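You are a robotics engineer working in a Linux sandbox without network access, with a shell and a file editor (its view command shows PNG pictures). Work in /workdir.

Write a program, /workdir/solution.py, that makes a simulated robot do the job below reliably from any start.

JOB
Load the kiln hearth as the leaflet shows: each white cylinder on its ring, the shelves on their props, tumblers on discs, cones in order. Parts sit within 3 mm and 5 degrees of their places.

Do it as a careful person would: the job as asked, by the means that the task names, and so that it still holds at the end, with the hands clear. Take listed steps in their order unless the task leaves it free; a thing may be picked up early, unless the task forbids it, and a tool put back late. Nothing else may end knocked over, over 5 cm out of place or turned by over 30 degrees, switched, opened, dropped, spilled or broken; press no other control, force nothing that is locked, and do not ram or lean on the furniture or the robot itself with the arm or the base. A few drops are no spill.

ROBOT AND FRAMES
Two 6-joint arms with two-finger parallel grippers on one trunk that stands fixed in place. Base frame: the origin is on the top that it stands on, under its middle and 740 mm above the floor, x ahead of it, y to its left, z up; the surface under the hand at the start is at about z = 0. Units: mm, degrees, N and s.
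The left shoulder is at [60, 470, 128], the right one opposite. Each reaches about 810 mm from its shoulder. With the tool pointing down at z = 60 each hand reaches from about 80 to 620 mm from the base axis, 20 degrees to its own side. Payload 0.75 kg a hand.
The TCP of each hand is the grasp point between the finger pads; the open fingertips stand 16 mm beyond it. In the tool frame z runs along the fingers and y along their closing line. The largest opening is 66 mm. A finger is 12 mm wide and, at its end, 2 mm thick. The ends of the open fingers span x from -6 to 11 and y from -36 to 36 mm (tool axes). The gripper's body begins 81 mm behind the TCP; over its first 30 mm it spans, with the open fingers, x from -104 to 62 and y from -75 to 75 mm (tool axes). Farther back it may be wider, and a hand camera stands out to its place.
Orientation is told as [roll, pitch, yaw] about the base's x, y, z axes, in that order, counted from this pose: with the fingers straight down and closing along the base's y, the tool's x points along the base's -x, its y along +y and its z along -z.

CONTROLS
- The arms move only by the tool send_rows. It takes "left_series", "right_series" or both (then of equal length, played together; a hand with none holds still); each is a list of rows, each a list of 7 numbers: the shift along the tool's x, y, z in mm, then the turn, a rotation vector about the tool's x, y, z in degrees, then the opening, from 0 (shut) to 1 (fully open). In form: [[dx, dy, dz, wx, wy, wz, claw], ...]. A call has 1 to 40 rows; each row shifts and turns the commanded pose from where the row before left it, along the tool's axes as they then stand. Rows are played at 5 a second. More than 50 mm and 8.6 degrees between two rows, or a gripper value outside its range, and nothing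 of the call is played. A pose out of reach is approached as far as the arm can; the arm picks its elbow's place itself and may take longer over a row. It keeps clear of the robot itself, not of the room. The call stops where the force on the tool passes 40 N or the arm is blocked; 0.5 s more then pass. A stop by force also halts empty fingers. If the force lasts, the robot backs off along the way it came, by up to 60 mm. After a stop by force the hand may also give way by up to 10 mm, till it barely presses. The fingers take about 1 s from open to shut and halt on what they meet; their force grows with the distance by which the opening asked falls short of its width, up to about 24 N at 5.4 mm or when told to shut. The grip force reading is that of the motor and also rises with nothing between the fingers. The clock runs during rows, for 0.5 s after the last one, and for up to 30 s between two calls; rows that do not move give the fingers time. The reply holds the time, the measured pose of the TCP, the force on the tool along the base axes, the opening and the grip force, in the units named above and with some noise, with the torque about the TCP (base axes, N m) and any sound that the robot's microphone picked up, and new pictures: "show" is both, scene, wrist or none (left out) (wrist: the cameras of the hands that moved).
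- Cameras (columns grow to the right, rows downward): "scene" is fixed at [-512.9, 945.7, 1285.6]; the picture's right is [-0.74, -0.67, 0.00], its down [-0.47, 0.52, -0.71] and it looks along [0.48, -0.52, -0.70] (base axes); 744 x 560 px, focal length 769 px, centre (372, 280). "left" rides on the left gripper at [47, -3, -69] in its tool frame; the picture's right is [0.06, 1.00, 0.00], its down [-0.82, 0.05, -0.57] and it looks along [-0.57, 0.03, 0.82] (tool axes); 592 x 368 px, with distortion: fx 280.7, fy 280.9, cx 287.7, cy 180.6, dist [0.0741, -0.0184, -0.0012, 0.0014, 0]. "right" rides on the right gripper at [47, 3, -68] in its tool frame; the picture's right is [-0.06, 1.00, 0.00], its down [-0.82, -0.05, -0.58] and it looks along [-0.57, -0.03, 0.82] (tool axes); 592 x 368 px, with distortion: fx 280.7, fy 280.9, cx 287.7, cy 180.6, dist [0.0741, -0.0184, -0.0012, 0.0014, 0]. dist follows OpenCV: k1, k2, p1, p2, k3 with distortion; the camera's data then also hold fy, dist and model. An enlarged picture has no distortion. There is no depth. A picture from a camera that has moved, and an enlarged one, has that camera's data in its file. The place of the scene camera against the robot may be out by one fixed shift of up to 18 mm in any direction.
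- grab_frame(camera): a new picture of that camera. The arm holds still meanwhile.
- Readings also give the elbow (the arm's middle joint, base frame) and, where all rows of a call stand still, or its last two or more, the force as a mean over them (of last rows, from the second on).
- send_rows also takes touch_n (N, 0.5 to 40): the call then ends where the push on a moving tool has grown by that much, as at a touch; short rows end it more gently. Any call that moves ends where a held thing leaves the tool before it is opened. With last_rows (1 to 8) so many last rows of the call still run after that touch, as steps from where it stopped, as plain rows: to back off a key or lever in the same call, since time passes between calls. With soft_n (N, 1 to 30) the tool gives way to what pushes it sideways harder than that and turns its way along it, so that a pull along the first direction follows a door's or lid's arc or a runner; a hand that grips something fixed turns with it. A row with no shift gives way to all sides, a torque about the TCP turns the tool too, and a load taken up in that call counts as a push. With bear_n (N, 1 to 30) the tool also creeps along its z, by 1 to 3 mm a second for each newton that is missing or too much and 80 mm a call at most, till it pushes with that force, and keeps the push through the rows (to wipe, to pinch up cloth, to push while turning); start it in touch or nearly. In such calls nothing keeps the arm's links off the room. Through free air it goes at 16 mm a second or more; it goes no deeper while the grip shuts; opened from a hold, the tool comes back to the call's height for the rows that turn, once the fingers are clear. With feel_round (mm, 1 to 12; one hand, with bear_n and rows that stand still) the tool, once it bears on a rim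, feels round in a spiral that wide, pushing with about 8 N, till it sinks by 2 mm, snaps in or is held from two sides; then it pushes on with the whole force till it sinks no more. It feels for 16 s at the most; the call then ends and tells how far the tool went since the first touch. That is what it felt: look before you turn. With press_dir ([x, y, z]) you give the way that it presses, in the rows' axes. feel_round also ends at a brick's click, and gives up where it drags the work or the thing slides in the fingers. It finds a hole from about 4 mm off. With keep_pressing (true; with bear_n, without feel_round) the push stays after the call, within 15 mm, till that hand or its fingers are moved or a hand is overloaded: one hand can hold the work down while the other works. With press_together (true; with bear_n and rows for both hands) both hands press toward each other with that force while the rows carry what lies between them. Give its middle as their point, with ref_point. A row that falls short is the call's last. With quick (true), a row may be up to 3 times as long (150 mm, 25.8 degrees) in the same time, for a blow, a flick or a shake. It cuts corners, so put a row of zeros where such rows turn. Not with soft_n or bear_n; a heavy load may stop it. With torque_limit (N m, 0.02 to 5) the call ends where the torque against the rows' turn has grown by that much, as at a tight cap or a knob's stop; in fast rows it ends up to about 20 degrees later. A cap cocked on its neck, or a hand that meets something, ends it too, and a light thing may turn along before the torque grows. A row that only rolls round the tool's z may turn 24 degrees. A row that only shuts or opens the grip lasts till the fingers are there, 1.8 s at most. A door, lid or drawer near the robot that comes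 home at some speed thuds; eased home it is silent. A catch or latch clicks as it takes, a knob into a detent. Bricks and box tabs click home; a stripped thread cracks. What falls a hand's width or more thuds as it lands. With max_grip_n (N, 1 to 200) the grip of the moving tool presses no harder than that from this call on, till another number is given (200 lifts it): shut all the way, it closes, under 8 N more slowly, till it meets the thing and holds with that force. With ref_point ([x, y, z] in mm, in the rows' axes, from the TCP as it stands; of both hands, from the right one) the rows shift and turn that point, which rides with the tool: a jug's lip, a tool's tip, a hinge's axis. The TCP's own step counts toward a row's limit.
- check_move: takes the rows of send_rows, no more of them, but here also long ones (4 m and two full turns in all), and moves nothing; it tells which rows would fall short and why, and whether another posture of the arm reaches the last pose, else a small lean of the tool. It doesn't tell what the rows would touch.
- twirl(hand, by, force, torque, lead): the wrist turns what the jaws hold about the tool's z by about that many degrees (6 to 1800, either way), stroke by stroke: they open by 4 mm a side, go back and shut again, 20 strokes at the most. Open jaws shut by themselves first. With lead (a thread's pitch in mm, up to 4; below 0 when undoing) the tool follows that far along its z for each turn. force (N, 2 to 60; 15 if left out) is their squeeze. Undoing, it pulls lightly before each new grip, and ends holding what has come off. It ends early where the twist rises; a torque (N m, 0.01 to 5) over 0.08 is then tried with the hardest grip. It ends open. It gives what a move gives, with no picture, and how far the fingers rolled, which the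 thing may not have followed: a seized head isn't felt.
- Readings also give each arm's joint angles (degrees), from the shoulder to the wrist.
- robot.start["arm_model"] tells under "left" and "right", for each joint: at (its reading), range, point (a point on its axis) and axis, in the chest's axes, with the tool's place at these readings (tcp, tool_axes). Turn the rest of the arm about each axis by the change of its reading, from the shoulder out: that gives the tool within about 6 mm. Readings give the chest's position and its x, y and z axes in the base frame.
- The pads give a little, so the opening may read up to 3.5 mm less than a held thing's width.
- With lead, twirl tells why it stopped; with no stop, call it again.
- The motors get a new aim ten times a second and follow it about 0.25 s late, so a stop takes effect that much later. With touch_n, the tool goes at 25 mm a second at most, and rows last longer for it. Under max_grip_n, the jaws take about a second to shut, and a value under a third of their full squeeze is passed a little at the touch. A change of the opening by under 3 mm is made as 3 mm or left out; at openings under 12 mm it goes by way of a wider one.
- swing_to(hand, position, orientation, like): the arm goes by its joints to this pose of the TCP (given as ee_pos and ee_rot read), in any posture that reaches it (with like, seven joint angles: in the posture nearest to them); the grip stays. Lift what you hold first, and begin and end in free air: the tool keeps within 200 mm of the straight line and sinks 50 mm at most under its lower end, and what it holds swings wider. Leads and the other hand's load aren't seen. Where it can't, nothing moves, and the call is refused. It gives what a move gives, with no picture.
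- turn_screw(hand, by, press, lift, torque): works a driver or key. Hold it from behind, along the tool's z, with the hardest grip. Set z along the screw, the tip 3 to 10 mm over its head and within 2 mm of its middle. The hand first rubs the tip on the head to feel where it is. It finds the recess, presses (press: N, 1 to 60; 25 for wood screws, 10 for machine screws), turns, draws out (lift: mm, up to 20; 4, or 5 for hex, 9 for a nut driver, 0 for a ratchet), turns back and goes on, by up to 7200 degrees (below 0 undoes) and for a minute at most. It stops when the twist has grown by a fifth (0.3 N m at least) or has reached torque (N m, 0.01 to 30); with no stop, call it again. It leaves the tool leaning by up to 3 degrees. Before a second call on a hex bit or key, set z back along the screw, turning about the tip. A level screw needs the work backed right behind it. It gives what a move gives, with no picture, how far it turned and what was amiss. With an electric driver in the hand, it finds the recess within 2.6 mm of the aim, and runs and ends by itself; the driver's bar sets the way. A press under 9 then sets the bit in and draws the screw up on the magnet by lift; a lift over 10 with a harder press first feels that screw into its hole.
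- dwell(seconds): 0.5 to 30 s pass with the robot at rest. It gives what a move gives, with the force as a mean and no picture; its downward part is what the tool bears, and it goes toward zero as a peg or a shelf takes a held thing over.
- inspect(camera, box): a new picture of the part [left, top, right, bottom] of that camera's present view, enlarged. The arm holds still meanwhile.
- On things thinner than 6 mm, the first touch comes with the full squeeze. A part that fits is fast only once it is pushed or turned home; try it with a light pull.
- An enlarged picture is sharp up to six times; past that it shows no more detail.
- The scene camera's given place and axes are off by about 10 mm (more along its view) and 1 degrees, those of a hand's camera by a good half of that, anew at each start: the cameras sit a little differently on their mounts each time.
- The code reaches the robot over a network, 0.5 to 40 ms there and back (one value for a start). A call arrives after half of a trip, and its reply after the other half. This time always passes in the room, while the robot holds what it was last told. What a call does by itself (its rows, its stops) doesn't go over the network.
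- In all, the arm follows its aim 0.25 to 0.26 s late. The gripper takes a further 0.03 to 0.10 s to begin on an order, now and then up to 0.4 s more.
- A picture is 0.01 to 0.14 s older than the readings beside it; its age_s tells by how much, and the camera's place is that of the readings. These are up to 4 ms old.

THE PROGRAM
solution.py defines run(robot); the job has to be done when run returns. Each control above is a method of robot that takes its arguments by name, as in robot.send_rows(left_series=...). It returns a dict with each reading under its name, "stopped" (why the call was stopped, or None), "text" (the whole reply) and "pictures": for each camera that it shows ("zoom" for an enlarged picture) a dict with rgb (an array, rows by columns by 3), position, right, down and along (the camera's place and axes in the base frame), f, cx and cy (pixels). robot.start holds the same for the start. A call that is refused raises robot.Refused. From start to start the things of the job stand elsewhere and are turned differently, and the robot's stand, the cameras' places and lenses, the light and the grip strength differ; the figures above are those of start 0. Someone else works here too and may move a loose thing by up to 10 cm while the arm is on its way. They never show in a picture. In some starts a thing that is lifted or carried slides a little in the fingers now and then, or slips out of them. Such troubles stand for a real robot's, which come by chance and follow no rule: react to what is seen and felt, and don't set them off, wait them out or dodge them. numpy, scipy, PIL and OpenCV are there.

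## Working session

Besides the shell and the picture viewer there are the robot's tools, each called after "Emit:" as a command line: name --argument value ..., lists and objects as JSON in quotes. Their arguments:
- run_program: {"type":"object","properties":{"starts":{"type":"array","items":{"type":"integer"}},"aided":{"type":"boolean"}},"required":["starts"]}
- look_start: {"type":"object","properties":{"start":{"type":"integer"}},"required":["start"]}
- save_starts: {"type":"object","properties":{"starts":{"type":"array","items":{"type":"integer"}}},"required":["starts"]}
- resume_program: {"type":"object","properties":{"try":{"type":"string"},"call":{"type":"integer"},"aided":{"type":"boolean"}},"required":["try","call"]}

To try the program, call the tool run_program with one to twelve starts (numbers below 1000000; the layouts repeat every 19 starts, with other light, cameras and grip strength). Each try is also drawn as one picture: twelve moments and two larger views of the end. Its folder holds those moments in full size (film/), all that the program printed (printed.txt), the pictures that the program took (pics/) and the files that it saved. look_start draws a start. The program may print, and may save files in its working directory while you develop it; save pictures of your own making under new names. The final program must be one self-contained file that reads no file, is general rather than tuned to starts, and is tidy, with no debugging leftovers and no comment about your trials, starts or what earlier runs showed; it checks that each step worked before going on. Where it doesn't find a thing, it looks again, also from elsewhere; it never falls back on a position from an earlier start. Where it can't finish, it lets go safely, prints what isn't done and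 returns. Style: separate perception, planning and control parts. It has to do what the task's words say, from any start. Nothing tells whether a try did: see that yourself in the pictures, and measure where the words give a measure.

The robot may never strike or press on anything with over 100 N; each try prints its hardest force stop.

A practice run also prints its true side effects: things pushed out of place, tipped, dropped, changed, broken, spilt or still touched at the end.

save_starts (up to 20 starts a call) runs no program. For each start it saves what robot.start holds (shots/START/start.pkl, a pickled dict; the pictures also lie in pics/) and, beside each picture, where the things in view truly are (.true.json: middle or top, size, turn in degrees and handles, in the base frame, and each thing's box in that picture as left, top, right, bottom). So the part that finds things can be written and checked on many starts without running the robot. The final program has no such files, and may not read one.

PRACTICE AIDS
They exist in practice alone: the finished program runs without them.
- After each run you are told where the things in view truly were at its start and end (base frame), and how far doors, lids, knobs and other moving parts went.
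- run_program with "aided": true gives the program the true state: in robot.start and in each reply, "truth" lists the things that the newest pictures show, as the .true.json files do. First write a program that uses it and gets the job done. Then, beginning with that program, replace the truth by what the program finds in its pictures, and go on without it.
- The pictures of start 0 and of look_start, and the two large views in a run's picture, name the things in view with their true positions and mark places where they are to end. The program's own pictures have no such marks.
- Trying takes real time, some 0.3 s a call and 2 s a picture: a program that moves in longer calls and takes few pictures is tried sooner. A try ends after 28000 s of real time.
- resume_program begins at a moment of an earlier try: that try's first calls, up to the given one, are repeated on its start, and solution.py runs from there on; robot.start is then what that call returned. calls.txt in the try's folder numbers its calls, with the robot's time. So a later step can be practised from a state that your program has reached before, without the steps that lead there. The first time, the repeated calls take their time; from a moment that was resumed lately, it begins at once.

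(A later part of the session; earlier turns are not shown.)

```bash
cd /workdir; ls -d runs/04* runs/039*; grep -vE "settled|near |held steady|drift|afar|lowered" runs/042_start210/log.txt | cut -c1-190 | head -70
```

```text
runs/042_start210
[0] RESUME /workdir/runs/038_start210/ck/634.pkl
[636] CHECKPOINT t=710 cpu=1 mem=129
[636] rear shelf: shelf at [321.13 175.56  22.  ] by left tilt 35 skew 0 cost 4.7 final True to [ 336.14 -115.43  121.  ]
[638]    sight [-0.28 -1.28  1.88  0.01 -0.   -0.11] sup 0.98 ev 148
[640]    sight [ 0.13 -0.   -0.05 -0.02 -0.    0.01] sup 0.98 ev 90
[643]    sight [ 0.   -0.01 -1.01 -0.03 -0.   -0.04] sup 0.90 ev 55
[644]    at grasp [0.37 0.78 0.09 0.13 0.11 0.09]
[645]    gap 57.6 of 58.0 [ 0.45  0.59  0.37  0.03  0.12 -0.01]
[646]    closed [ 0.03 -0.12 -0.04  0.09  0.07 -0.16] sup 0.90 ev 52
[682]    at goal [ 1.05  0.02  1.56  0.13 -0.24  0.05]
[687]    sight [ 1.54 -0.74 -0.4   0.   -0.01 -0.08] sup 0.69 ev 140
[687] RESULT rear shelf 1.7 mm 0.1 deg
[687] CHECKPOINT t=762 cpu=3 mem=157
[687] front shelf: shelf at [469.29  20.76  30.11] by left tilt 45 skew 0 cost 21.0 final False to [406.29  20.76  30.11]
[689]    sight [ 0.37 -0.05  0.01 -0.1  -0.13  0.27] sup 0.70 ev 47
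[691]    sight [ 0.06 -0.21  0.26 -0.02 -0.32 -0.02] sup 0.78 ev 42
[696]    sight [ 0.03 -0.09  0.1   0.05 -0.45 -0.23] sup 0.70 ev 24
[697]    at grasp [-0.56  0.85 -0.37  0.04  0.18  0.17]
[698]    pushing [ 0.34  1.42 -4.38] [-1.   0.4 -3.3]
[699]    pushing [ 1.22  2.9  -4.78] [ 6.1 -0.4 -1.7]
[700]    pushing [ 2.94  2.78 -3.23] [10.1 -2.7 -1. ]
[701]    pushing [2.79 2.9  0.98] [ 4.  -0.2 -0.1]
[702]    pushing [ 0.62  0.73 -2.53] [ 5.  -2.3 -2.3]
[703]    pushing [ 0.63  1.   -2.45] [-5.   2.2 -3.6]
[704]    pushing [-0.42  0.36 -2.1 ] [-6.8  2.6 -2.4]
[705] TROUBLE the shelf was pushed aside
[706] LOST the shelf was pushed aside
[725]   found shelf [432.34  18.91  15.9 ] tilt 5 sup 0.90 col 0.72
[725] CHECKPOINT t=810 cpu=26 mem=273
[725] front shelf: shelf at [432.34  18.91  15.9 ] by left tilt 25 skew 0 cost 8.1 final True to [ 250.29 -110.36  121.  ]
[727]    sight [-0.18 -1.51  2.44  5.2   0.07  0.05] sup 0.98 ev 135
[729]    sight [ 0.06 -6.73 -1.29  5.22  3.57  0.14] sup 0.71 ev 91
[732]    sight [ 0.31  3.02 -1.35  0.01 -0.    0.05] sup 0.96 ev 64
[736]    at grasp [ 0.28 -0.12  1.43 -0.03  0.06  0.13]
[737]    gap 57.8 of 58.0 [ 0.28 -0.22  1.53 -0.03  0.06  0.13]
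[738]    closed [ 0.15 -0.12 -0.14  0.02 -0.04 -0.24] sup 0.93 ev 60
[740] TROUBLE the left arm has no free way
[751]    at goal [ 1.32  0.25  1.58 -0.05 -0.41 -0.09]
[754]    sight [-0.5   3.27  1.15  0.01  0.01 -0.12] sup 0.99 ev 133
[766]   check narrow cylinder 0.17 sup 0.73/189
[766]   check wide cylinder 0.35 sup 0.74/63
[766]   check medium cylinder 0.41 sup 0.78/221
[766]   check rear right prop 0.22 sup 0.88/58
[766]   check front right prop 0.33 sup 0.79/255
[766]   check rear left prop 0.22 sup 0.91/57
[766]   check front left prop 0.32 sup 0.67/260
[766]   check rear shelf 0.45 sup 0.79/444
[766] CHECKPOINT t=888 cpu=31 mem=273
[766] front shelf: shelf at [539.5  403.27   5.  ] by left tilt 25 skew 0 cost 9.4 final True to [ 250.29 -110.36  121.  ]
[768]    sight [-1.64  3.18  1.05 -0.   -0.02  0.01] sup 0.98 ev 112
[770]    sight [-0.14 -0.18 -0.3   0.01 -0.    0.02] sup 0.98 ev 104
[775]    sight [-0.1  -0.25 -0.79 -0.02 -0.03  0.01] sup 0.97 ev 105
[778]    at grasp [ 0.69 -0.31  1.36 -0.11 -0.21 -0.16]
[779]    gap 57.6 of 58.0 [ 0.98 -0.34  1.46 -0.16 -0.34 -0.02]
[780]    closed [ 0.13  0.3   0.09 -0.15 -0.03 -0.02] sup 0.97 ev 103
[802]    at goal [-0.74  0.85  1.46  0.16 -0.05 -0.04]
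[807]    sight [-0.14 -0.87 -0.25 -0.03 -0.07 -0.04] sup 0.74 ev 167
[807] RESULT front shelf 0.9 mm 0.0 deg
[819]   check narrow cylinder 0.17 sup 0.00/0
[819]   check wide cylinder 0.35 sup 0.62/64
[819]   check medium cylinder 1.03 sup 0.57/19
[819]   check rear right prop 0.08 sup 0.75/85
[819]   check front right prop 0.30 sup 0.84/42
[819]   check rear left prop 0.15 sup 0.83/75
[819]   check front left prop 0.34 sup 0.81/65
[819]   check rear shelf 0.54 sup 0.79/486
[819]   check front shelf 0.16 sup 0.71/409
[819] Traceback (most recent call last):
  File "solution.py", line 6, in run
    job.work()ls: cannot access 'runs/039*': No such file or directory
```

Emit:
resume_program --try "037_start161" --call 304 --aided false

```text
start 161: the program ran to its end; ended at 459 s after 88 calls; force stops 0; side effects: none; picture: runs/043_start161/film.png
truly, at the start (base frame, mm): kiln hearth middle [338.0, -56.0, 23.0], turned -93.0 degrees; shelf prop middle [169.0, 61.0, 38.0], turned -34.0 degrees; shelf prop middle [157.0, 323.0, 38.0], turned 31.0 degrees; shelf prop middle [272.0, 137.0, 47.0], turned -69.0 degrees; shelf prop middle [296.0, 266.0, 47.0], turned -155.0 degrees; narrow porcelain cylinder middle [447.0, -311.0, 39.0], turned -59.0 degrees; medium porcelain cylinder middle [301.0, -288.0, 36.0], turned 24.0 degrees; wide porcelain cylinder middle [370.0, -521.0, 29.0], turned 91.0 degrees; kiln shelf middle [462.0, 225.0, 22.0], turned -90.0 degrees; firing disc middle [113.0, -300.0, 4.0], turned -39.0 degrees; dipped tumbler middle [563.0, -334.0, 26.0], turned -41.0 degrees; kiln shelf middle [372.0, 225.0, 22.0], turned -90.0 degrees; firing disc middle [305.0, -362.0, 13.0], turned -90.0 degrees; dipped tumbler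 middle [382.0, -362.0, 35.0], turned -90.0 degrees; cone plaque middle [250.0, -579.0, 7.0], turned 156.0 degrees; witness cone middle [459.0, -461.0, 39.0], turned 24.0 degrees
truly, at the end (base frame, mm): kiln hearth middle [338.0, -56.0, 23.0], turned -93.0 degrees; shelf prop middle [391.0, -153.0, 79.0], turned -93.0 degrees; shelf prop middle [401.0, 35.0, 79.0], turned -93.0 degrees; shelf prop middle [305.0, -148.0, 79.0], turned -93.0 degrees; shelf prop middle [328.0, 101.0, 33.0], turned -102.0 degrees; narrow porcelain cylinder middle [312.0, -14.0, 76.0], turned -80.0 degrees; medium porcelain cylinder middle [307.0, -89.0, 73.0], turned 40.0 degrees; wide porcelain cylinder middle [396.0, -59.0, 70.0], turned -157.0 degrees; kiln shelf middle [462.0, 225.0, 22.0], turned -90.0 degrees; firing disc middle [113.0, -300.0, 4.0], turned -39.0 degrees; dipped tumbler middle [563.0, -334.0, 26.0], turned -41.0 degrees; kiln shelf middle [372.0, 225.0, 22.0], turned -90.0 degrees; firing disc middle [305.0, -362.0, 13.0], turned -90.0 degrees; dipped tumbler middle [382.0, -362.0, 35.0], turned -90.0 degrees; cone plaque middle [250.0, -579.0, 7.0], turned 156.0 degrees; witness cone middle [459.0, -461.0, 39.0], turned 24.0 degrees
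                                              ^^^^^^^^^^^^^^^^^^^^^^^^^^^^^^
RuntimeError: dev done

loaded 6
```

```bash
cd /workdir; ls; cat resume.txt more.txt; wc -l src/*.py; ls runs | tail -20
```

```text
data
data_bak
dev
layouts.txt
more.txt
pics
resume.txt
runs
shots
solution.py
solution_v032.py
src
src_ctx10
src_ctx11
src_ctx12
src_ctx13
src_ctx14
src_ctx6
src_ctx8
src_ctx9
start0
/workdir/runs/038_start210/ck/634.pkl
/workdir/runs/038_start213/ck/713.pkl
/workdir/runs/038_start215/ck/717.pkl
/workdir/runs/037_start161/ck/304.pkl
/workdir/runs/035_start100/ck/737.pkl
/workdir/runs/038_start216/ck/1111.pkl
2
   364 src/a_geometry.py
   160 src/b1_robot.py
   253 src/b2_things.py
   290 src/c_vision.py
   174 src/d1_calibration.py
   393 src/d2_finder.py
   233 src/d3_tracking.py
   137 src/e1_routes.py
   217 src/e2_grasps.py
   282 src/e3_transfers.py
   153 src/f1_arm.py
    60 src/g1_cell.py
   205 src/g2_survey.py
   324 src/g3_handling.py
   111 src/h_job.py
  3356 total
035_start113
035_start124
035_start63
036_start133
036_start134
036_start136
036_start147
036_start150
037_start154
037_start156
037_start159
037_start160
037_start161
038_start210
038_start211
038_start213
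038_start215
038_start216
042_start210
043_start161
```

```bash
cd /workdir; cat src/h_job.py; cat dev/case_stub.py; cat dev/live.py
```

```text
# ======================================================================================================
# The job
# ======================================================================================================

class Job:
    """Loads the leaflet's places in their order, and checks each."""

    MOST_STEPS = 18   # for any one place

    def __init__(self, robot):
        self.cell = Cell(robot)
        self.world = self.cell.world
        self.surveyor = Surveyor(self.cell)
        self.planner = Planner(self.world, self.cell.arms)
        self.steps, self.placings = Counter(), Counter()

    @property
    def open_slots(self):
        return [slot for slot in PLAN if slot not in self.world.loaded]

    def prepare(self):
        self.surveyor.calibrate()
        self.surveyor.survey()
        self.surveyor.search_everywhere(2)

    def choose(self, slot):
        """The next transfer for a slot. While there is none, the parts for it are looked at anew."""
        world = self.world
        for _ in range(4):
            if not any(thing.kind is slot.kind for thing in world.loose):
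                self.surveyor.search_everywhere(2)
            transfer = self.planner.next_transfer(slot)
            while not transfer and world.trim_clutter(slot.kind):
                transfer = self.planner.next_transfer(slot)
            transfer = transfer or self.planner.next_push(slot)
            if transfer:
                return transfer
            log("NOTE no transfer")  # dev
            for thing in [thing for thing in world.loose if thing.kind is slot.kind]:
                world.forget(thing)
                self.surveyor.search(thing.position)
        raise Trouble(f"no {slot.kind.name} was found that the hands can take")

    def limit(self, slot):
        """The share of the tolerance that a part may use: the more often it was placed, the more."""
        return min(0.58 + 0.08 * self.placings[slot], 0.93)

    def review(self):
        """Look the load over; a part that others hold in place is only taken up again if it is beyond the tolerance."""
        free = [slot for slot, thing in self.world.loaded.items()
                if not slot.depth and self.planner.topmost(thing) is thing]
        self.surveyor.review({slot: self.limit(slot) + 0.06 if slot in free else 1.0 for slot in PLAN})

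    def advance(self, slot):
        """Count a part that is seen at a slot as loaded, or else make one transfer towards that."""
        self.steps[slot] += 1
        if self.steps[slot] > self.MOST_STEPS:
            raise Trouble(f"the {slot.name} could not be brought to its place")
        for thing in self.world.loose:
            if thing.kind is slot.kind and self.world.error(slot, thing) < self.limit(slot):
                return self.world.count_loaded(slot, thing)
        checkpoint(self)  # dev
        transfer = self.choose(slot)
        log(f"{slot.name}: {transfer.thing.kind.name} at {transfer.thing.position} by {transfer.arm.hand} tilt {angle_between(transfer.tool[:3, 2], -Z):.0f} skew {transfer.skew} cost {transfer.cost:.1f} final {transfer.final} to {transfer.goal[:3, 3]}")  # dev
        self.world.unload(transfer.thing)
        handler = Handler(self.cell, transfer, slot)
        try:
            handler.run()
            self.placings[slot] += transfer.final
            if transfer.final: log(f"RESULT {slot.name} {3 * self.world.error(slot, transfer.thing):.1f} mm {misplacement(transfer.thing, self.world.target(slot))[1]:.1f} deg")  # dev
        except Trouble as trouble:
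            self.take_stock(transfer, trouble)
            if np.linalg.norm((handler.mishap - self.world.hearth.position)[:2]) < 220:
                self.review()

    def take_stock(self, transfer, trouble):
        """After a transfer has failed, find what has moved and note what to shun."""
        if isinstance(trouble, Shifted):
            self.surveyor.follow_hearth()
        else:
            self.planner.failures.append((transfer, 0.4 if isinstance(trouble, Lost) else 1.0))
        if isinstance(trouble, Lost):
            log("LOST", trouble)  # dev
            self.surveyor.search(trouble.near)

    def work(self):
        """Load everything; each layer is looked over before the next covers it, and all of them at the end."""
        for cover in (SHELF, DISC, YELLOW, None):
            stage = list(itertools.takewhile(lambda slot: slot.kind is not cover, PLAN))
            while self.open_slots and self.open_slots[0] in stage:
                self.advance(self.open_slots[0])
                if not self.open_slots or self.open_slots[0] not in stage:
                    self.review()

    def withdraw(self):
        for arm in self.cell.arms:
            self.cell.park(arm)


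def run(robot):
    job = Job(robot)
    try:
        job.prepare()
        job.work()
    except (Trouble, robot.Refused) as trouble:
        print(f"Stopped: {trouble}.")
    job.withdraw()
    names = [slot.name for slot in job.open_slots]
    print(f"Not loaded: {', '.join(names)}." if names else "The hearth is loaded as the leaflet shows.")
import sys; sys.path.insert(0,'/workdir/dev')
from live import *
def run(robot):
    job=begin(robot); ST.update(cap=ST['base']+700,fails=8,until=ST['loaded0']+MORE)
    try:
        job.work()
    except Exception:
        log(traceback.format_exc()[-600:]); print(traceback.format_exc()[-100:])
    job.withdraw(); dump(job,'end.pkl')
    log('END',len(job.world.loaded),f"t={max(x.reply['time_s'] for x in job.cell.arms):.0f} cpu={time.process_time():.0f} mem={resource.getrusage(0).ru_maxrss//1000}")
    print('loaded',len(job.world.loaded))
MORE=int(open('/workdir/more.txt').read())
"""dev hooks for live runs: log, snap, checkpoint, resume"""
import lib,os,io,traceback,resource
from lib import *
from rec import Rec
G=vars(lib); ST={'n':0,'robot':None,'base':0,'t':0}
OUT=open('log.txt','a')
def now():
    return ST['base']+ST['robot'].n
def log(*a):
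    print(f"[{now()}]",*a,file=OUT,flush=True)
os.makedirs('snap',exist_ok=True)
def snap(name,views,bodies,others=()):
    for i,v in enumerate(views):
        cv2.imwrite(f'snap/{now():04d}_{name}{i}.jpg',draw(v,bodies,others),[1,80])
    nm={id(v):k for k,v in statics().items()}
    pk=lambda B:[(nm.get(id(b.shape)) or [s.corners for s in b.shape.solids],b.pose) for b in B]
    pickle.dump(dict(views=[{**pack0(v),'rgb':cv2.imencode('.jpg',v.rgb,[1,96,cv2.IMWRITE_JPEG_SAMPLING_FACTOR,cv2.IMWRITE_JPEG_SAMPLING_FACTOR_444])[1]} for v in views],bodies=pk(bodies),others=pk(others)),open(f'snap/{now():04d}_{name}.pkl','wb'))
def pack0(v): return dict(f=v.focal,cx=v.centre[0]+.5,cy=v.centre[1]+.5,pose=v.pose,blk=[([s.corners for s in b.shape.solids],b.pose) for b in v.blockers])
def statics():
    d={}
    for k,v in G.items():
        if isinstance(v,(Shape,Kind,Body)): d[k]=v
    for i,s in enumerate(PLAN): d[f'slot{i}']=s
    for k in KINDS: d['shape '+k.name]=k.shape
    for k,v in BOARDS.items(): d[f'board{k}']=v
    d['robot']=ST['robot']
    return d
def dump(o,path):
    ids={id(v):k for k,v in statics().items()}
    class P(pickle.Pickler):
        def persistent_id(s,x): return ids.get(id(x))
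    with open(path,'wb') as f: P(f).dump(o)
def undump(path):
    d=statics()
    class U(pickle.Unpickler):
        def persistent_load(s,k): return d[k]
    return U(open(path,'rb')).load()
def checkpoint(job):
    if now()>ST.get('cap',2100) or len(job.planner.failures)-ST.get('fails0',0)>ST.get('fails',12): raise RuntimeError('dev cap')
    if len(job.world.loaded)>=ST.get('until',99): raise RuntimeError('dev done')
    os.makedirs('ck',exist_ok=True); dump(job,f'ck/{now()}.pkl'); a=job.cell.arms
    log(f"CHECKPOINT t={max(x.reply['time_s'] for x in a):.0f} cpu={time.process_time():.0f} mem={resource.getrusage(0).ru_maxrss//1000}")
def probe(h,goal,label):
    if not ST.get('probe'): return
    m=h.arm.model; t0=h.arm.tool; V=h.look_over_load(goal); t=part(h.thing.kind,h.thing.pose); top=transform(goal,Z*t.shape.corners[:,2].max())
    out=[]
    for lean in (0.05,3):
        f=register(V[:1],[t],top,(3,3,3,lean,lean,2),2.5,h.others); out+=[twist_between(nearest_symmetry(t.kind,goal,t.pose),f.shift@t.pose,top),f'{f.support:.2f}']
    log('   PROBE',label,'top',*out,'tool',twist_between(goal@h.grip,t0)[:3],h.arm.force); snap(label,V,[Body(t.shape,f.shift@t.pose)],h.others); h.arm.model=m
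TR=open('trace.pkl','ab')
def trace(arm,trail,ways,free):
    pickle.dump(dict(n=now(),side=arm.side,start=trail[0],goal=trail[-1],rows=len(trail)-3,way=ways[-1],sag=arm.sag,band=arm.band,end=arm.joints,free=free,hold=arm.holding,t=arm.reply['time_s']),TR); TR.flush()
G.update(trace=trace,probe=probe,log=log,snap=snap,checkpoint=checkpoint)
def begin(robot):
    r=Rec(robot,ST.get("keep",False)); ST['robot']=r
    if robot.start['time_s']>1:
        resume=[l.strip() for l in open('/workdir/resume.txt') if l.split('/')[-3].split('_')[1]==os.getcwd().split('/')[-1].split('_')[1]][-1]; log('RESUME',resume)
        ST['base']=int(os.path.basename(resume)[:-4]); job=undump(resume)
        vars(job.planner).setdefault('random',np.random.default_rng(0)); vars(job.world).setdefault('trimmings',Counter())
        if abs(max(a.reply['time_s'] for a in job.cell.arms)-robot.start['time_s'])>8:
            for a in job.cell.arms: a.note(robot.start); a.anchor(); a.asked_opening=WIDEST
        ST['loaded0']=len(job.world.loaded); ST['fails0']=len(job.planner.failures)
        return job
    return Job(r)

# ---- dumps of the finder's inputs, and forced drops (practice only)
def pack_view(v):
    return {**pack0(v),'neutral':v.neutral,'rgb':cv2.imencode('.jpg',v.rgb,[1,96,cv2.IMWRITE_JPEG_SAMPLING_FACTOR,cv2.IMWRITE_JPEG_SAMPLING_FACTOR_444])[1]}
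def unpack_view(d):
    v=unpack(d); v.neutral=d['neutral']; return v
def truth_now():
    return vars(ST['robot']).get('truth')
def dump_search(name,views,world,**more):
    d=ST.get('fmdir','fm'); os.makedirs(d,exist_ok=True)
    dump(dict(views=[pack_view(v) for v in views],world=world,truth=truth_now(),**more),f'{d}/{ST["robot"].n+ST["base"]}_{name}.pkl')
G['dump_search']=dump_search
def force_drops(p,seed):
    rng=np.random.default_rng(seed); send=Arm.send; raise_part=Handler.raise_part; D={'left':None,'n':{}}
    def raising(h):
        k=h.slot.name; D['left']=None
        if rng.random()<p and D['n'].get(k,0)<1:
            D['left']=rng.uniform(40,200) if rng.random()<0.7 else rng.uniform(200,400); D['h']=h
        return raise_part(h)
    def sending(arm,rows,**o):
        if D['left'] is not None and arm.holding and D['h'].arm is arm and D['h'].grip is not None:
            s=np.cumsum([np.linalg.norm(r[:3]) for r in rows])
            if s[-1]>D['left'] and max(np.linalg.norm(r[:3]) for r in rows)>6:
                k=int(np.searchsorted(s,D['left']))+1; D['left']=None; h=D['h']; D['n'][h.slot.name]=1
                send(arm,rows[:k],**o); arm.asked_opening=min(WIDEST,arm.opening+12); send(arm,[[0.]*6]*5,max_grip_n=200.)
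                arm.anchor(); log('FORCED DROP',h.thing.kind.name,arm.tool[:3,3])
                arm.asked_opening=0; send(arm,[[0.]*6]*3,max_grip_n=200.)
                raise Trouble('forced drop')
            D['left']-=s[-1]
        return send(arm,rows,**o)
    Handler.raise_part=raising; Arm.send=sending
```

```bash
cd /workdir; cat src/g3_handling.py src/g1_cell.py
```

```text
# ======================================================================================================
# Control: picking and placing, guided by the cameras
# ======================================================================================================

NUDGES = np.vstack([np.zeros((2, 3)), at_height(polygon(0.8, 3), 0)])   # of the aim, on each try at a recess
IN_HAND = (1.2, 0.3, 1.2, 0.5, 1.0, 0.7)   # the spread of a held part's pose, along the tool's axes


class Handler:
    """Carries out one transfer."""

    def __init__(self, cell, transfer, slot):
        self.cell, self.world, self.transfer, self.slot = cell, cell.world, transfer, slot
        self.arm, self.thing = transfer.arm, transfer.thing
        self.camera, self.calibrated = cell.cameras[self.arm], self.arm.model
        self.witness = cell.scene            # the camera that gives a second view of the placing
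        self.width, self.opening = float(transfer.grasp.widths), float(transfer.grasp.openings)
        self.origin = self.thing.pose
        self.grip = self.first_grip = None   # the tool's pose in the frame of the part, while that is held
        self.mishap = None                   # where the tool was when trouble came

    @property
    def others(self):
        return self.world.bodies(self.thing)

    def lose(self, thing, why):
        self.world.forget(thing)
        raise Lost(f"the {thing.kind.name} {why}", thing.position)

    def check_surroundings(self, spot):
        """Make sure that the loose parts round a spot are still where they were."""
        near = [other for other in self.world.loose
                if other is not self.thing and np.linalg.norm(other.position - spot) < 200]
        if near:
            points = np.vstack([other.corners for other in near])
            views = [self.camera.view(points, 1.1), self.cell.scene.view(points, 1.1)]
            for other in near:
                if not still_there(views, other, self.world.bodies(other)):
                    self.lose(other, "is no longer where it was")

    def sight_resting(self, views, reach):
        """Measure the part; as the level that it rests on is known, an error of height is the arm's."""
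        arm, thing = self.arm, self.thing
        fit = fit_resting(views, thing, self.others, reach)
        found = part(thing.kind, fit.shift @ thing.pose)
        log(f"   sight {twist_between(thing.pose, found.pose)} sup {fit.support:.2f} ev {fit.evidence:.0f}"); snap("sight", views, [found], self.others)  # dev
        if fit.support < 0.4 and fit.expected > 25:
            self.lose(thing, "is not where it should be")
        thing.pose = seated(found)
        if np.linalg.norm(turn_vector(fit.shift[:3, :3])) > 30 and thing.kind.turns:
            raise Trouble(f"the {thing.kind.name} is turned otherwise than it seemed")
        arm.model = arm.model.moved(make_pose(position=thing.position - found.position))

    def close_up(self, padding=1.4):
        return [self.camera.view(self.thing.corners, padding)]

    def approach(self):
        """Bring the open fingers round the part; returns the grasp in the part's frame."""
        arm, thing, cell = self.arm, self.thing, self.cell
        grip = inverse(thing.pose) @ self.transfer.tool
        cell.make_way(arm)
        arm.asked_opening = self.opening
        cell.go(arm, arm.model.joints(lookout(arm.model, self.transfer.tool, self.opening, cell.obstacles(arm))))
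        self.sight_resting(self.close_up(1.8), 8.0)
        self.check_surroundings(thing.position)
        if Relief(self.others).hand_room((thing.pose @ grip)[None], self.opening)[0] < 0.6 * TIGHTEST:
            raise Trouble(f"there is no room for that grasp on the {thing.kind.name}")
        up = way_out(thing.pose @ grip)
        arm.glide(shifted(thing.pose @ grip, HOVER * up), 20.0)
        self.sight_resting(self.close_up(), 4.0)
        arm.settle(shifted(thing.pose @ grip, HOVER * up), 1.2)
        arm.glide(shifted(thing.pose @ grip, 4 * up), 10.0)
        self.sight_resting(self.close_up(), 3.0)
        arm.settle(shifted(thing.pose @ grip, 4 * up), 0.9)
        arm.glide(thing.pose @ grip, 3.0, free=False)
        log("   at grasp", twist_between(thing.pose @ grip, arm.tool))  # dev
        return grip

    def grasp(self):
        """Shut the fingers on the part, and measure where that has left it."""
        arm, thing, grip = self.arm, self.thing, self.approach()
        arm.set_fingers(0, self.transfer.grasp.forces)
        log(f"   gap {arm.opening:.1f} of {self.width:.1f}", twist_between(thing.pose @ grip, arm.tool))  # dev
        if not arm.holding or not -4.5 < arm.opening - self.width < (4.0 if thing.kind in CONES else 1.5):
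            raise Trouble(f"the fingers did not close squarely on the {thing.kind.name}")
        across, closing = arm.tool[:3, :2].T
        centring = closing * (closing @ twist_between(thing.pose @ grip, arm.tool)[:3])
        righting = motion(np.append(centring, across * self.transfer.skew), transform(arm.tool, PADS))
        centred = Body(thing.shape, righting @ thing.pose)
        views = self.close_up()
        fit = register(views, [centred], centred.position, (0.7, 0.7, 0.3, 0.5, 0.5, 1.5), 1.5, self.others)
        log(f"   closed {twist_between(np.eye(4), inverse(arm.tool) @ fit.shift @ arm.tool, 9 * Z)} sup {fit.support:.2f} ev {fit.evidence:.0f}"); snap("closed", views, [Body(thing.shape, fit.shift @ centred.pose)], self.others)  # dev
        self.origin = thing.pose = fit.shift @ centred.pose
        self.grip = self.first_grip = inverse(thing.pose) @ arm.tool

    def slide(self, goal):
        self.move_part(shifted(self.thing.pose, (goal[:3, 3] - self.thing.position) * [1, 1, 0]), 6.0, free=False)
        self.let_go(goal)
        self.sight_resting(self.close_up(1.8), 8.0)

    def push(self):
        """Push the part along with the fingertips, step by step and only while it yields."""
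        arm, thing, shift = self.arm, self.thing, self.transfer.goal[:3, 3] - self.thing.position
        grip = self.approach()
        start = thing.pose @ grip
        for tool in straight_line(start, shifted(start, shift), 10.0)[1:]:
            arm.glide(tool, 4.0, free=False)
            log("   pushing", twist_between(tool, arm.tool)[:3], arm.force)  # dev
            if (tool - arm.tool)[:3, 3] @ unit(shift) > 5.5:
                break
        arm.back_off(-6 * unit(shift))
        thing.pose = shifted(thing.pose, (arm.tool - start)[:3, 3] * [1, 1, 0])
        self.lose(thing, "was pushed aside")

    def raise_part(self):
        self.move_part(shifted(self.thing.pose, HOVER * Z), 9.0)
        self.arm.model = self.calibrated
        self.sight_held(self.close_up())

    def track(self):
        self.thing.pose = self.arm.tool @ inverse(self.grip)

    def move_part(self, pose, stride, within=None, free=True):
        """Take the held part in a straight line to a pose, and settle it there if a tolerance is given."""
        try:
            self.arm.glide(pose @ self.grip, stride, free)
            if within:
                self.arm.settle(pose @ self.grip, within)
        finally:
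            self.track()

    def sight_held(self, views):
        arm, thing = self.arm, self.thing
        if not arm.holding:
            raise Trouble(f"the {thing.kind.name} slipped out")
        self.track()
        fit = fit_held(views, thing, arm.tool, self.first_grip, self.others)
        snap("held", views, [Body(thing.shape, fit.shift @ thing.pose)], self.others)  # dev
        self.adopt(fit)
        return fit

    def adopt(self, fit):
        """Take over a fit of the held part, if the pictures bear it out."""
        if fit.support > 0.4:
            self.thing.pose = fit.shift @ self.thing.pose
            self.grip = inverse(self.thing.pose) @ self.arm.tool

    def look_over_load(self):
        """Views of the part from the hand and from afar, lined up with the load; and the arm's error's covariance."""
        arm, world, pivot = self.arm, self.world, transform(self.arm.tool, PADS)
        load, others = world.load, world.bodies(*world.load)
        near = [*self.close_up(), self.camera.view(np.vstack([body.corners for body in load]), 1.0)]
        place = part(self.thing.kind, world.target(self.slot))
        afar = [self.witness.view(np.vstack([self.thing.corners, place.corners]), 1.2)]
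        fit = line_up(near, load, pivot, self.camera.DRIFT, 2.5, others)
        arm.model = arm.model.moved(inverse(fit.shift))
        check = line_up(afar, load, pivot, self.witness.DRIFT, 2.5, others)
        log(f"   drift {twist_between(np.eye(4), fit.shift, pivot)} sup {fit.support:.2f} ev {fit.evidence:.0f} scene {twist_between(np.eye(4), check.shift, pivot)[:3]} {check.support:.2f}/{check.evidence:.0f}"); snap("drift", [near[1], *afar], load, others)  # dev
        if max(fit.support, check.support) < 0.3 and fit.expected > 100:
            raise Shifted("the hearth is no longer where it was")
        if self.slot.depth and self.slot.bases:   # a socket leaves so little play that its plaque is measured each time
            plaque = world.loaded[self.slot.bases[0]]
            found = register(near, [plaque], plaque.position, (1, 1, 0.1, 0.05, 0.05, 1), 3.0, world.bodies(plaque))
            log(f"   plaque {twist_between(np.eye(4), found.shift, plaque.position)} {found.support:.2f}/{found.evidence:.0f}")  # dev
            if found.support > 0.5:
                plaque.pose = found.shift @ plaque.pose
                line_up(afar, [plaque], pivot, (0.4, 0.4, 0.4, 0.02, 0.02, 0.02), 1.0, world.bodies(plaque))
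        blank_edges([near[0], *afar], load, others, 0.8)
        return near[:1], afar, doubt(fit, self.camera.DRIFT)

    def sight_over_load(self):
        """Measure the held part against the load: with the hand's camera, and then what that leaves open from afar."""
        near, afar, spread = self.look_over_load()
        spread = spread + doubt(self.sight_held(near), tool_spread(self.arm.tool, IN_HAND))
        fit = register(afar, [self.thing], transform(self.arm.tool, PADS), spread, 2.5, self.others, play=0.3)
        log(f"   afar {twist_between(np.eye(4), fit.shift, fit.pivot)} {fit.support:.2f}/{fit.evidence:.0f}")  # dev
        self.adopt(fit)

    def bring_above(self, goals):
        """Carry the part over the best of the goals; returns that goal and the height from which to let go."""
        arm, thing, relief = self.arm, self.thing, Relief(self.others)
        for _ in range(4):
            goal, drop = plan_placing(arm, thing, self.width, goals, relief)
            above = shifted(goal, HOVER * Z)
            if np.linalg.norm(twist_between(thing.pose, above)) < 10:
                return goal, drop
            self.cell.make_way(arm)
            self.cell.go(arm, arm.model.joints(above @ self.grip), thing)
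            self.sight_held(self.close_up())
        raise Trouble(f"the {thing.kind.name} keeps moving in the fingers")

    def lower(self, pose, depth):
        """Bring the part down to a pose: without pressing on a level, and into a recess while it goes on sinking."""
        def height():
            return self.thing.position[2] - pose[2, 3]

        if not depth:
            self.move_part(shifted(pose, 0.007 * self.thing.shape.bounds[1] * Z), 3.0, free=False)
        before = np.inf
        while depth and 1.2 < height() < before - 0.7:
            before = height()
            self.move_part(shifted(pose, max(before - 4.5, -2.0) * Z), 3.0, free=False)

    def has_arrived(self, pose, depth, slack):
        """Whether the held part is near enough to a pose to be let go."""
        across, height, angle = map(np.linalg.norm, np.split(twist_between(pose, self.thing.pose), [2, 3]))
        if depth:
            return angle < 3 * slack and across < 2 * slack and height < 0.4 * depth
        return angle < 3 * slack and across < slack and height < 3 * slack

    def set_down(self, pose, depth, slack):
        """Settle the part just over a pose and lower it; again, but for a socket, if friction has led it astray."""
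        for growth in (1.0,) if depth == SOCKET_DEPTH else (1.0, 1.15, 1.3):
            self.move_part(shifted(pose, (depth + 2.8) * Z), 5.0, 0.6 * slack)
            above = twist_between(pose, self.thing.pose)  # dev
            if self.thing.position[2] - pose[2, 3] > depth + 5.3:   # something is in the way
                log("   in the way", above)  # dev
                break
            self.lower(pose, depth)
            log("   lowered", above[:3], twist_between(pose, self.thing.pose), self.arm.force)  # dev
            if self.has_arrived(pose, depth, growth * slack):
                break

    def aim(self, goal, final):
        """Measure the held part; returns the goal, brought up to date."""
        if not final:
            self.sight_held(self.close_up())
            return goal
        self.sight_over_load()
        return nearest_symmetry(self.thing.kind, self.world.target(self.slot), goal)

    def place(self, goals, final):
        """Set the part down at one of the goals, let go once it is seen there, and see where it has come to rest."""
        depth, slack = (self.slot.depth, 0.9) if final else (0.0, 2.0)
        for attempt, nudge in enumerate(NUDGES):
            goal, drop = self.bring_above(goals)
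            if not final:
                self.check_surroundings(goal[:3, 3])
            elif depth == SOCKET_DEPTH:
                self.witness = self.cell.post_watch(self.arm, self.thing, goal)
                log("   witness", self.witness.name)  # dev
            for height in (12, 5) if depth == SOCKET_DEPTH else (12,):
                self.move_part(shifted(self.aim(goal, final), (drop + depth + height) * Z), 10.0)
            goal = self.aim(goal, final)
            self.set_down(shifted(goal, drop * Z + nudge * (depth > 0)), depth, slack)
            goal = self.aim(goal, final)
            log("   at goal", twist_between(shifted(goal, drop * Z), self.thing.pose))  # dev
            if self.has_arrived(shifted(goal, drop * Z), depth, slack * (1.9 + 0.3 * attempt)):
                return self.release(goal, final)
            self.lift()
        raise Trouble(f"the {self.thing.kind.name} does not go into its place")

    def straighten(self, goal):
        """Set a part right where it lies, with its riders in it."""
        self.set_down(self.aim(goal, True), 0.0, 0.7)
        self.release(goal, True)

    def release(self, goal, final):
        self.let_go(goal)
        self.sight_resting(sum(self.look_over_load()[:2], []) if final else self.close_up(), 5.0)

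    def lift(self):
        self.arm.back_off(HOVER * Z)
        self.track()

    def let_go(self, goal):
        self.arm.set_fingers(self.opening)
        self.thing.pose, self.grip = goal, None
        self.arm.back_off(HOVER * way_out(self.arm.tool))

    def put_aside(self):
        """Get rid of the held part: on a free spot, or where it was taken, or else on whatever lies under it."""
        thing, relief = self.thing, Relief(self.others)
        self.lift()
        for downs in (thing.kind.rests[:1], thing.kind.rests, None):
            goals = relay_poses(thing.kind, relief, self.world, thing.position, downs) if downs else self.origin[None]
            try:
                return self.place(goals, False)
            except Trouble as trouble:
                log("   put aside:", trouble)  # dev
                if self.grip is None:
                    raise
                if not self.arm.holding:
                    return self.recover()
        with contextlib.suppress(Trouble):
            self.arm.back_off(Z * (relief.height(thing.corners) - thing.corners[:, 2]).max())
        self.track()
        self.let_go(thing.pose)
        self.lose(thing, "had to be let go")

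    def recover(self):
        """After trouble, leave the hand empty and clear of the part."""
        arm = self.arm
        if self.grip is not None and arm.holding and not self.world.riders(self.thing):
            return self.put_aside()
        if arm.holding:
            arm.set_fingers(self.opening)
        if self.grip is not None:
            self.track()
        arm.back_off(HOVER * way_out(arm.tool))
        if self.grip is not None:
            self.lose(self.thing, "slipped out")

    def run(self):
        try:
            if not self.width:
                return self.push()
            self.grasp()
            if self.transfer.grasp.forces == GENTLE:
                return self.slide(self.transfer.goal)
            if self.world.riders(self.thing):
                return self.straighten(self.transfer.goal)
            self.raise_part()
            self.place(self.transfer.goal[None], self.transfer.final)
        except Trouble as trouble:
            log("TROUBLE", trouble)  # dev
            self.mishap = self.arm.tool[:3, 3]
            self.recover()
            raise
        finally:
            self.arm.model = self.calibrated
            self.cell.make_way(self.arm)


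# ======================================================================================================
# Control: both arms among the things on the table
# ======================================================================================================

class Cell:
    def __init__(self, robot):
        self.world = World()
        self.arms = [Arm(robot, hand) for hand in SIDES]
        self.cameras = {arm: WristCamera(robot, arm, self.arms) for arm in self.arms}
        self.scene = SceneCamera(robot, self.arms)

    def partner(self, arm):
        return self.arms[arm is self.arms[0]]

    def obstacles(self, arm, *without):
        return [GROUND, *self.world.bodies(*without), *self.partner(arm).bodies()]

    def go(self, arm, goal, held=None):
        """Take an arm, and the part that it holds, round everything known to a posture."""
        load = held and Body(held.shape, inverse(arm.tool) @ held.pose)
        opening = max(arm.opening, arm.asked_opening)
        if np.isnan(goal).any():
            raise Trouble(f"the {arm.hand} arm can't reach that far")
        route = plan_route(arm.model, arm.joints, goal, opening, self.obstacles(arm, held), load)
        if route is None:
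            raise Trouble(f"the {arm.hand} arm has no free way")
        try:
            arm.follow(route, 28.0 if held else 42.0)
        finally:
            if held:
                held.pose = arm.tool @ load.pose

    def park(self, arm, watched=None, rank=0):
        """Fold an arm away, if it can be, so that the scene camera sees the most of the hearth or of some points."""
        middle = WORKTOP[0] if self.world.hearth is None else self.world.hearth.position[:2]
        watched = watched or [level_grid(middle, 130, 170, 25) + height * Z for height in (40, 200)]
        postures = parking_postures(arm.model, self.obstacles(arm), self.scene.pose[:3, 3], watched)
        for posture in np.roll(postures, -rank, axis=0)[:2].repeat(2, axis=0):
            with contextlib.suppress(Trouble):
                return travel(arm.joints, posture) > 8 and self.go(arm, posture)

    def make_way(self, arm):
        if travel(self.partner(arm).joints, PARKS).min() > 8:
            self.park(self.partner(arm))

    def post_watch(self, arm, thing, goal):
        """Bring the idle hand round to watch a held part come down to its goal; returns the camera that can do so."""
        watcher, landed = self.partner(arm), part(thing.kind, goal)
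        joints = arm.model.joints(goal @ inverse(thing.pose) @ arm.tool)
        obstacles = self.obstacles(watcher, thing) + arm_bodies(arm.model.frames(joints), WIDEST)
        eye = arm.model.camera(joints)[:3, 3]
        for posture in watching_postures(watcher.model, watcher.joints, landed, eye, obstacles)[:12:4]:
            with contextlib.suppress(Trouble):
                watcher.asked_opening = WIDEST
                self.go(watcher, posture)
                return self.cameras[watcher]
        self.make_way(arm)
        return self.scene
```

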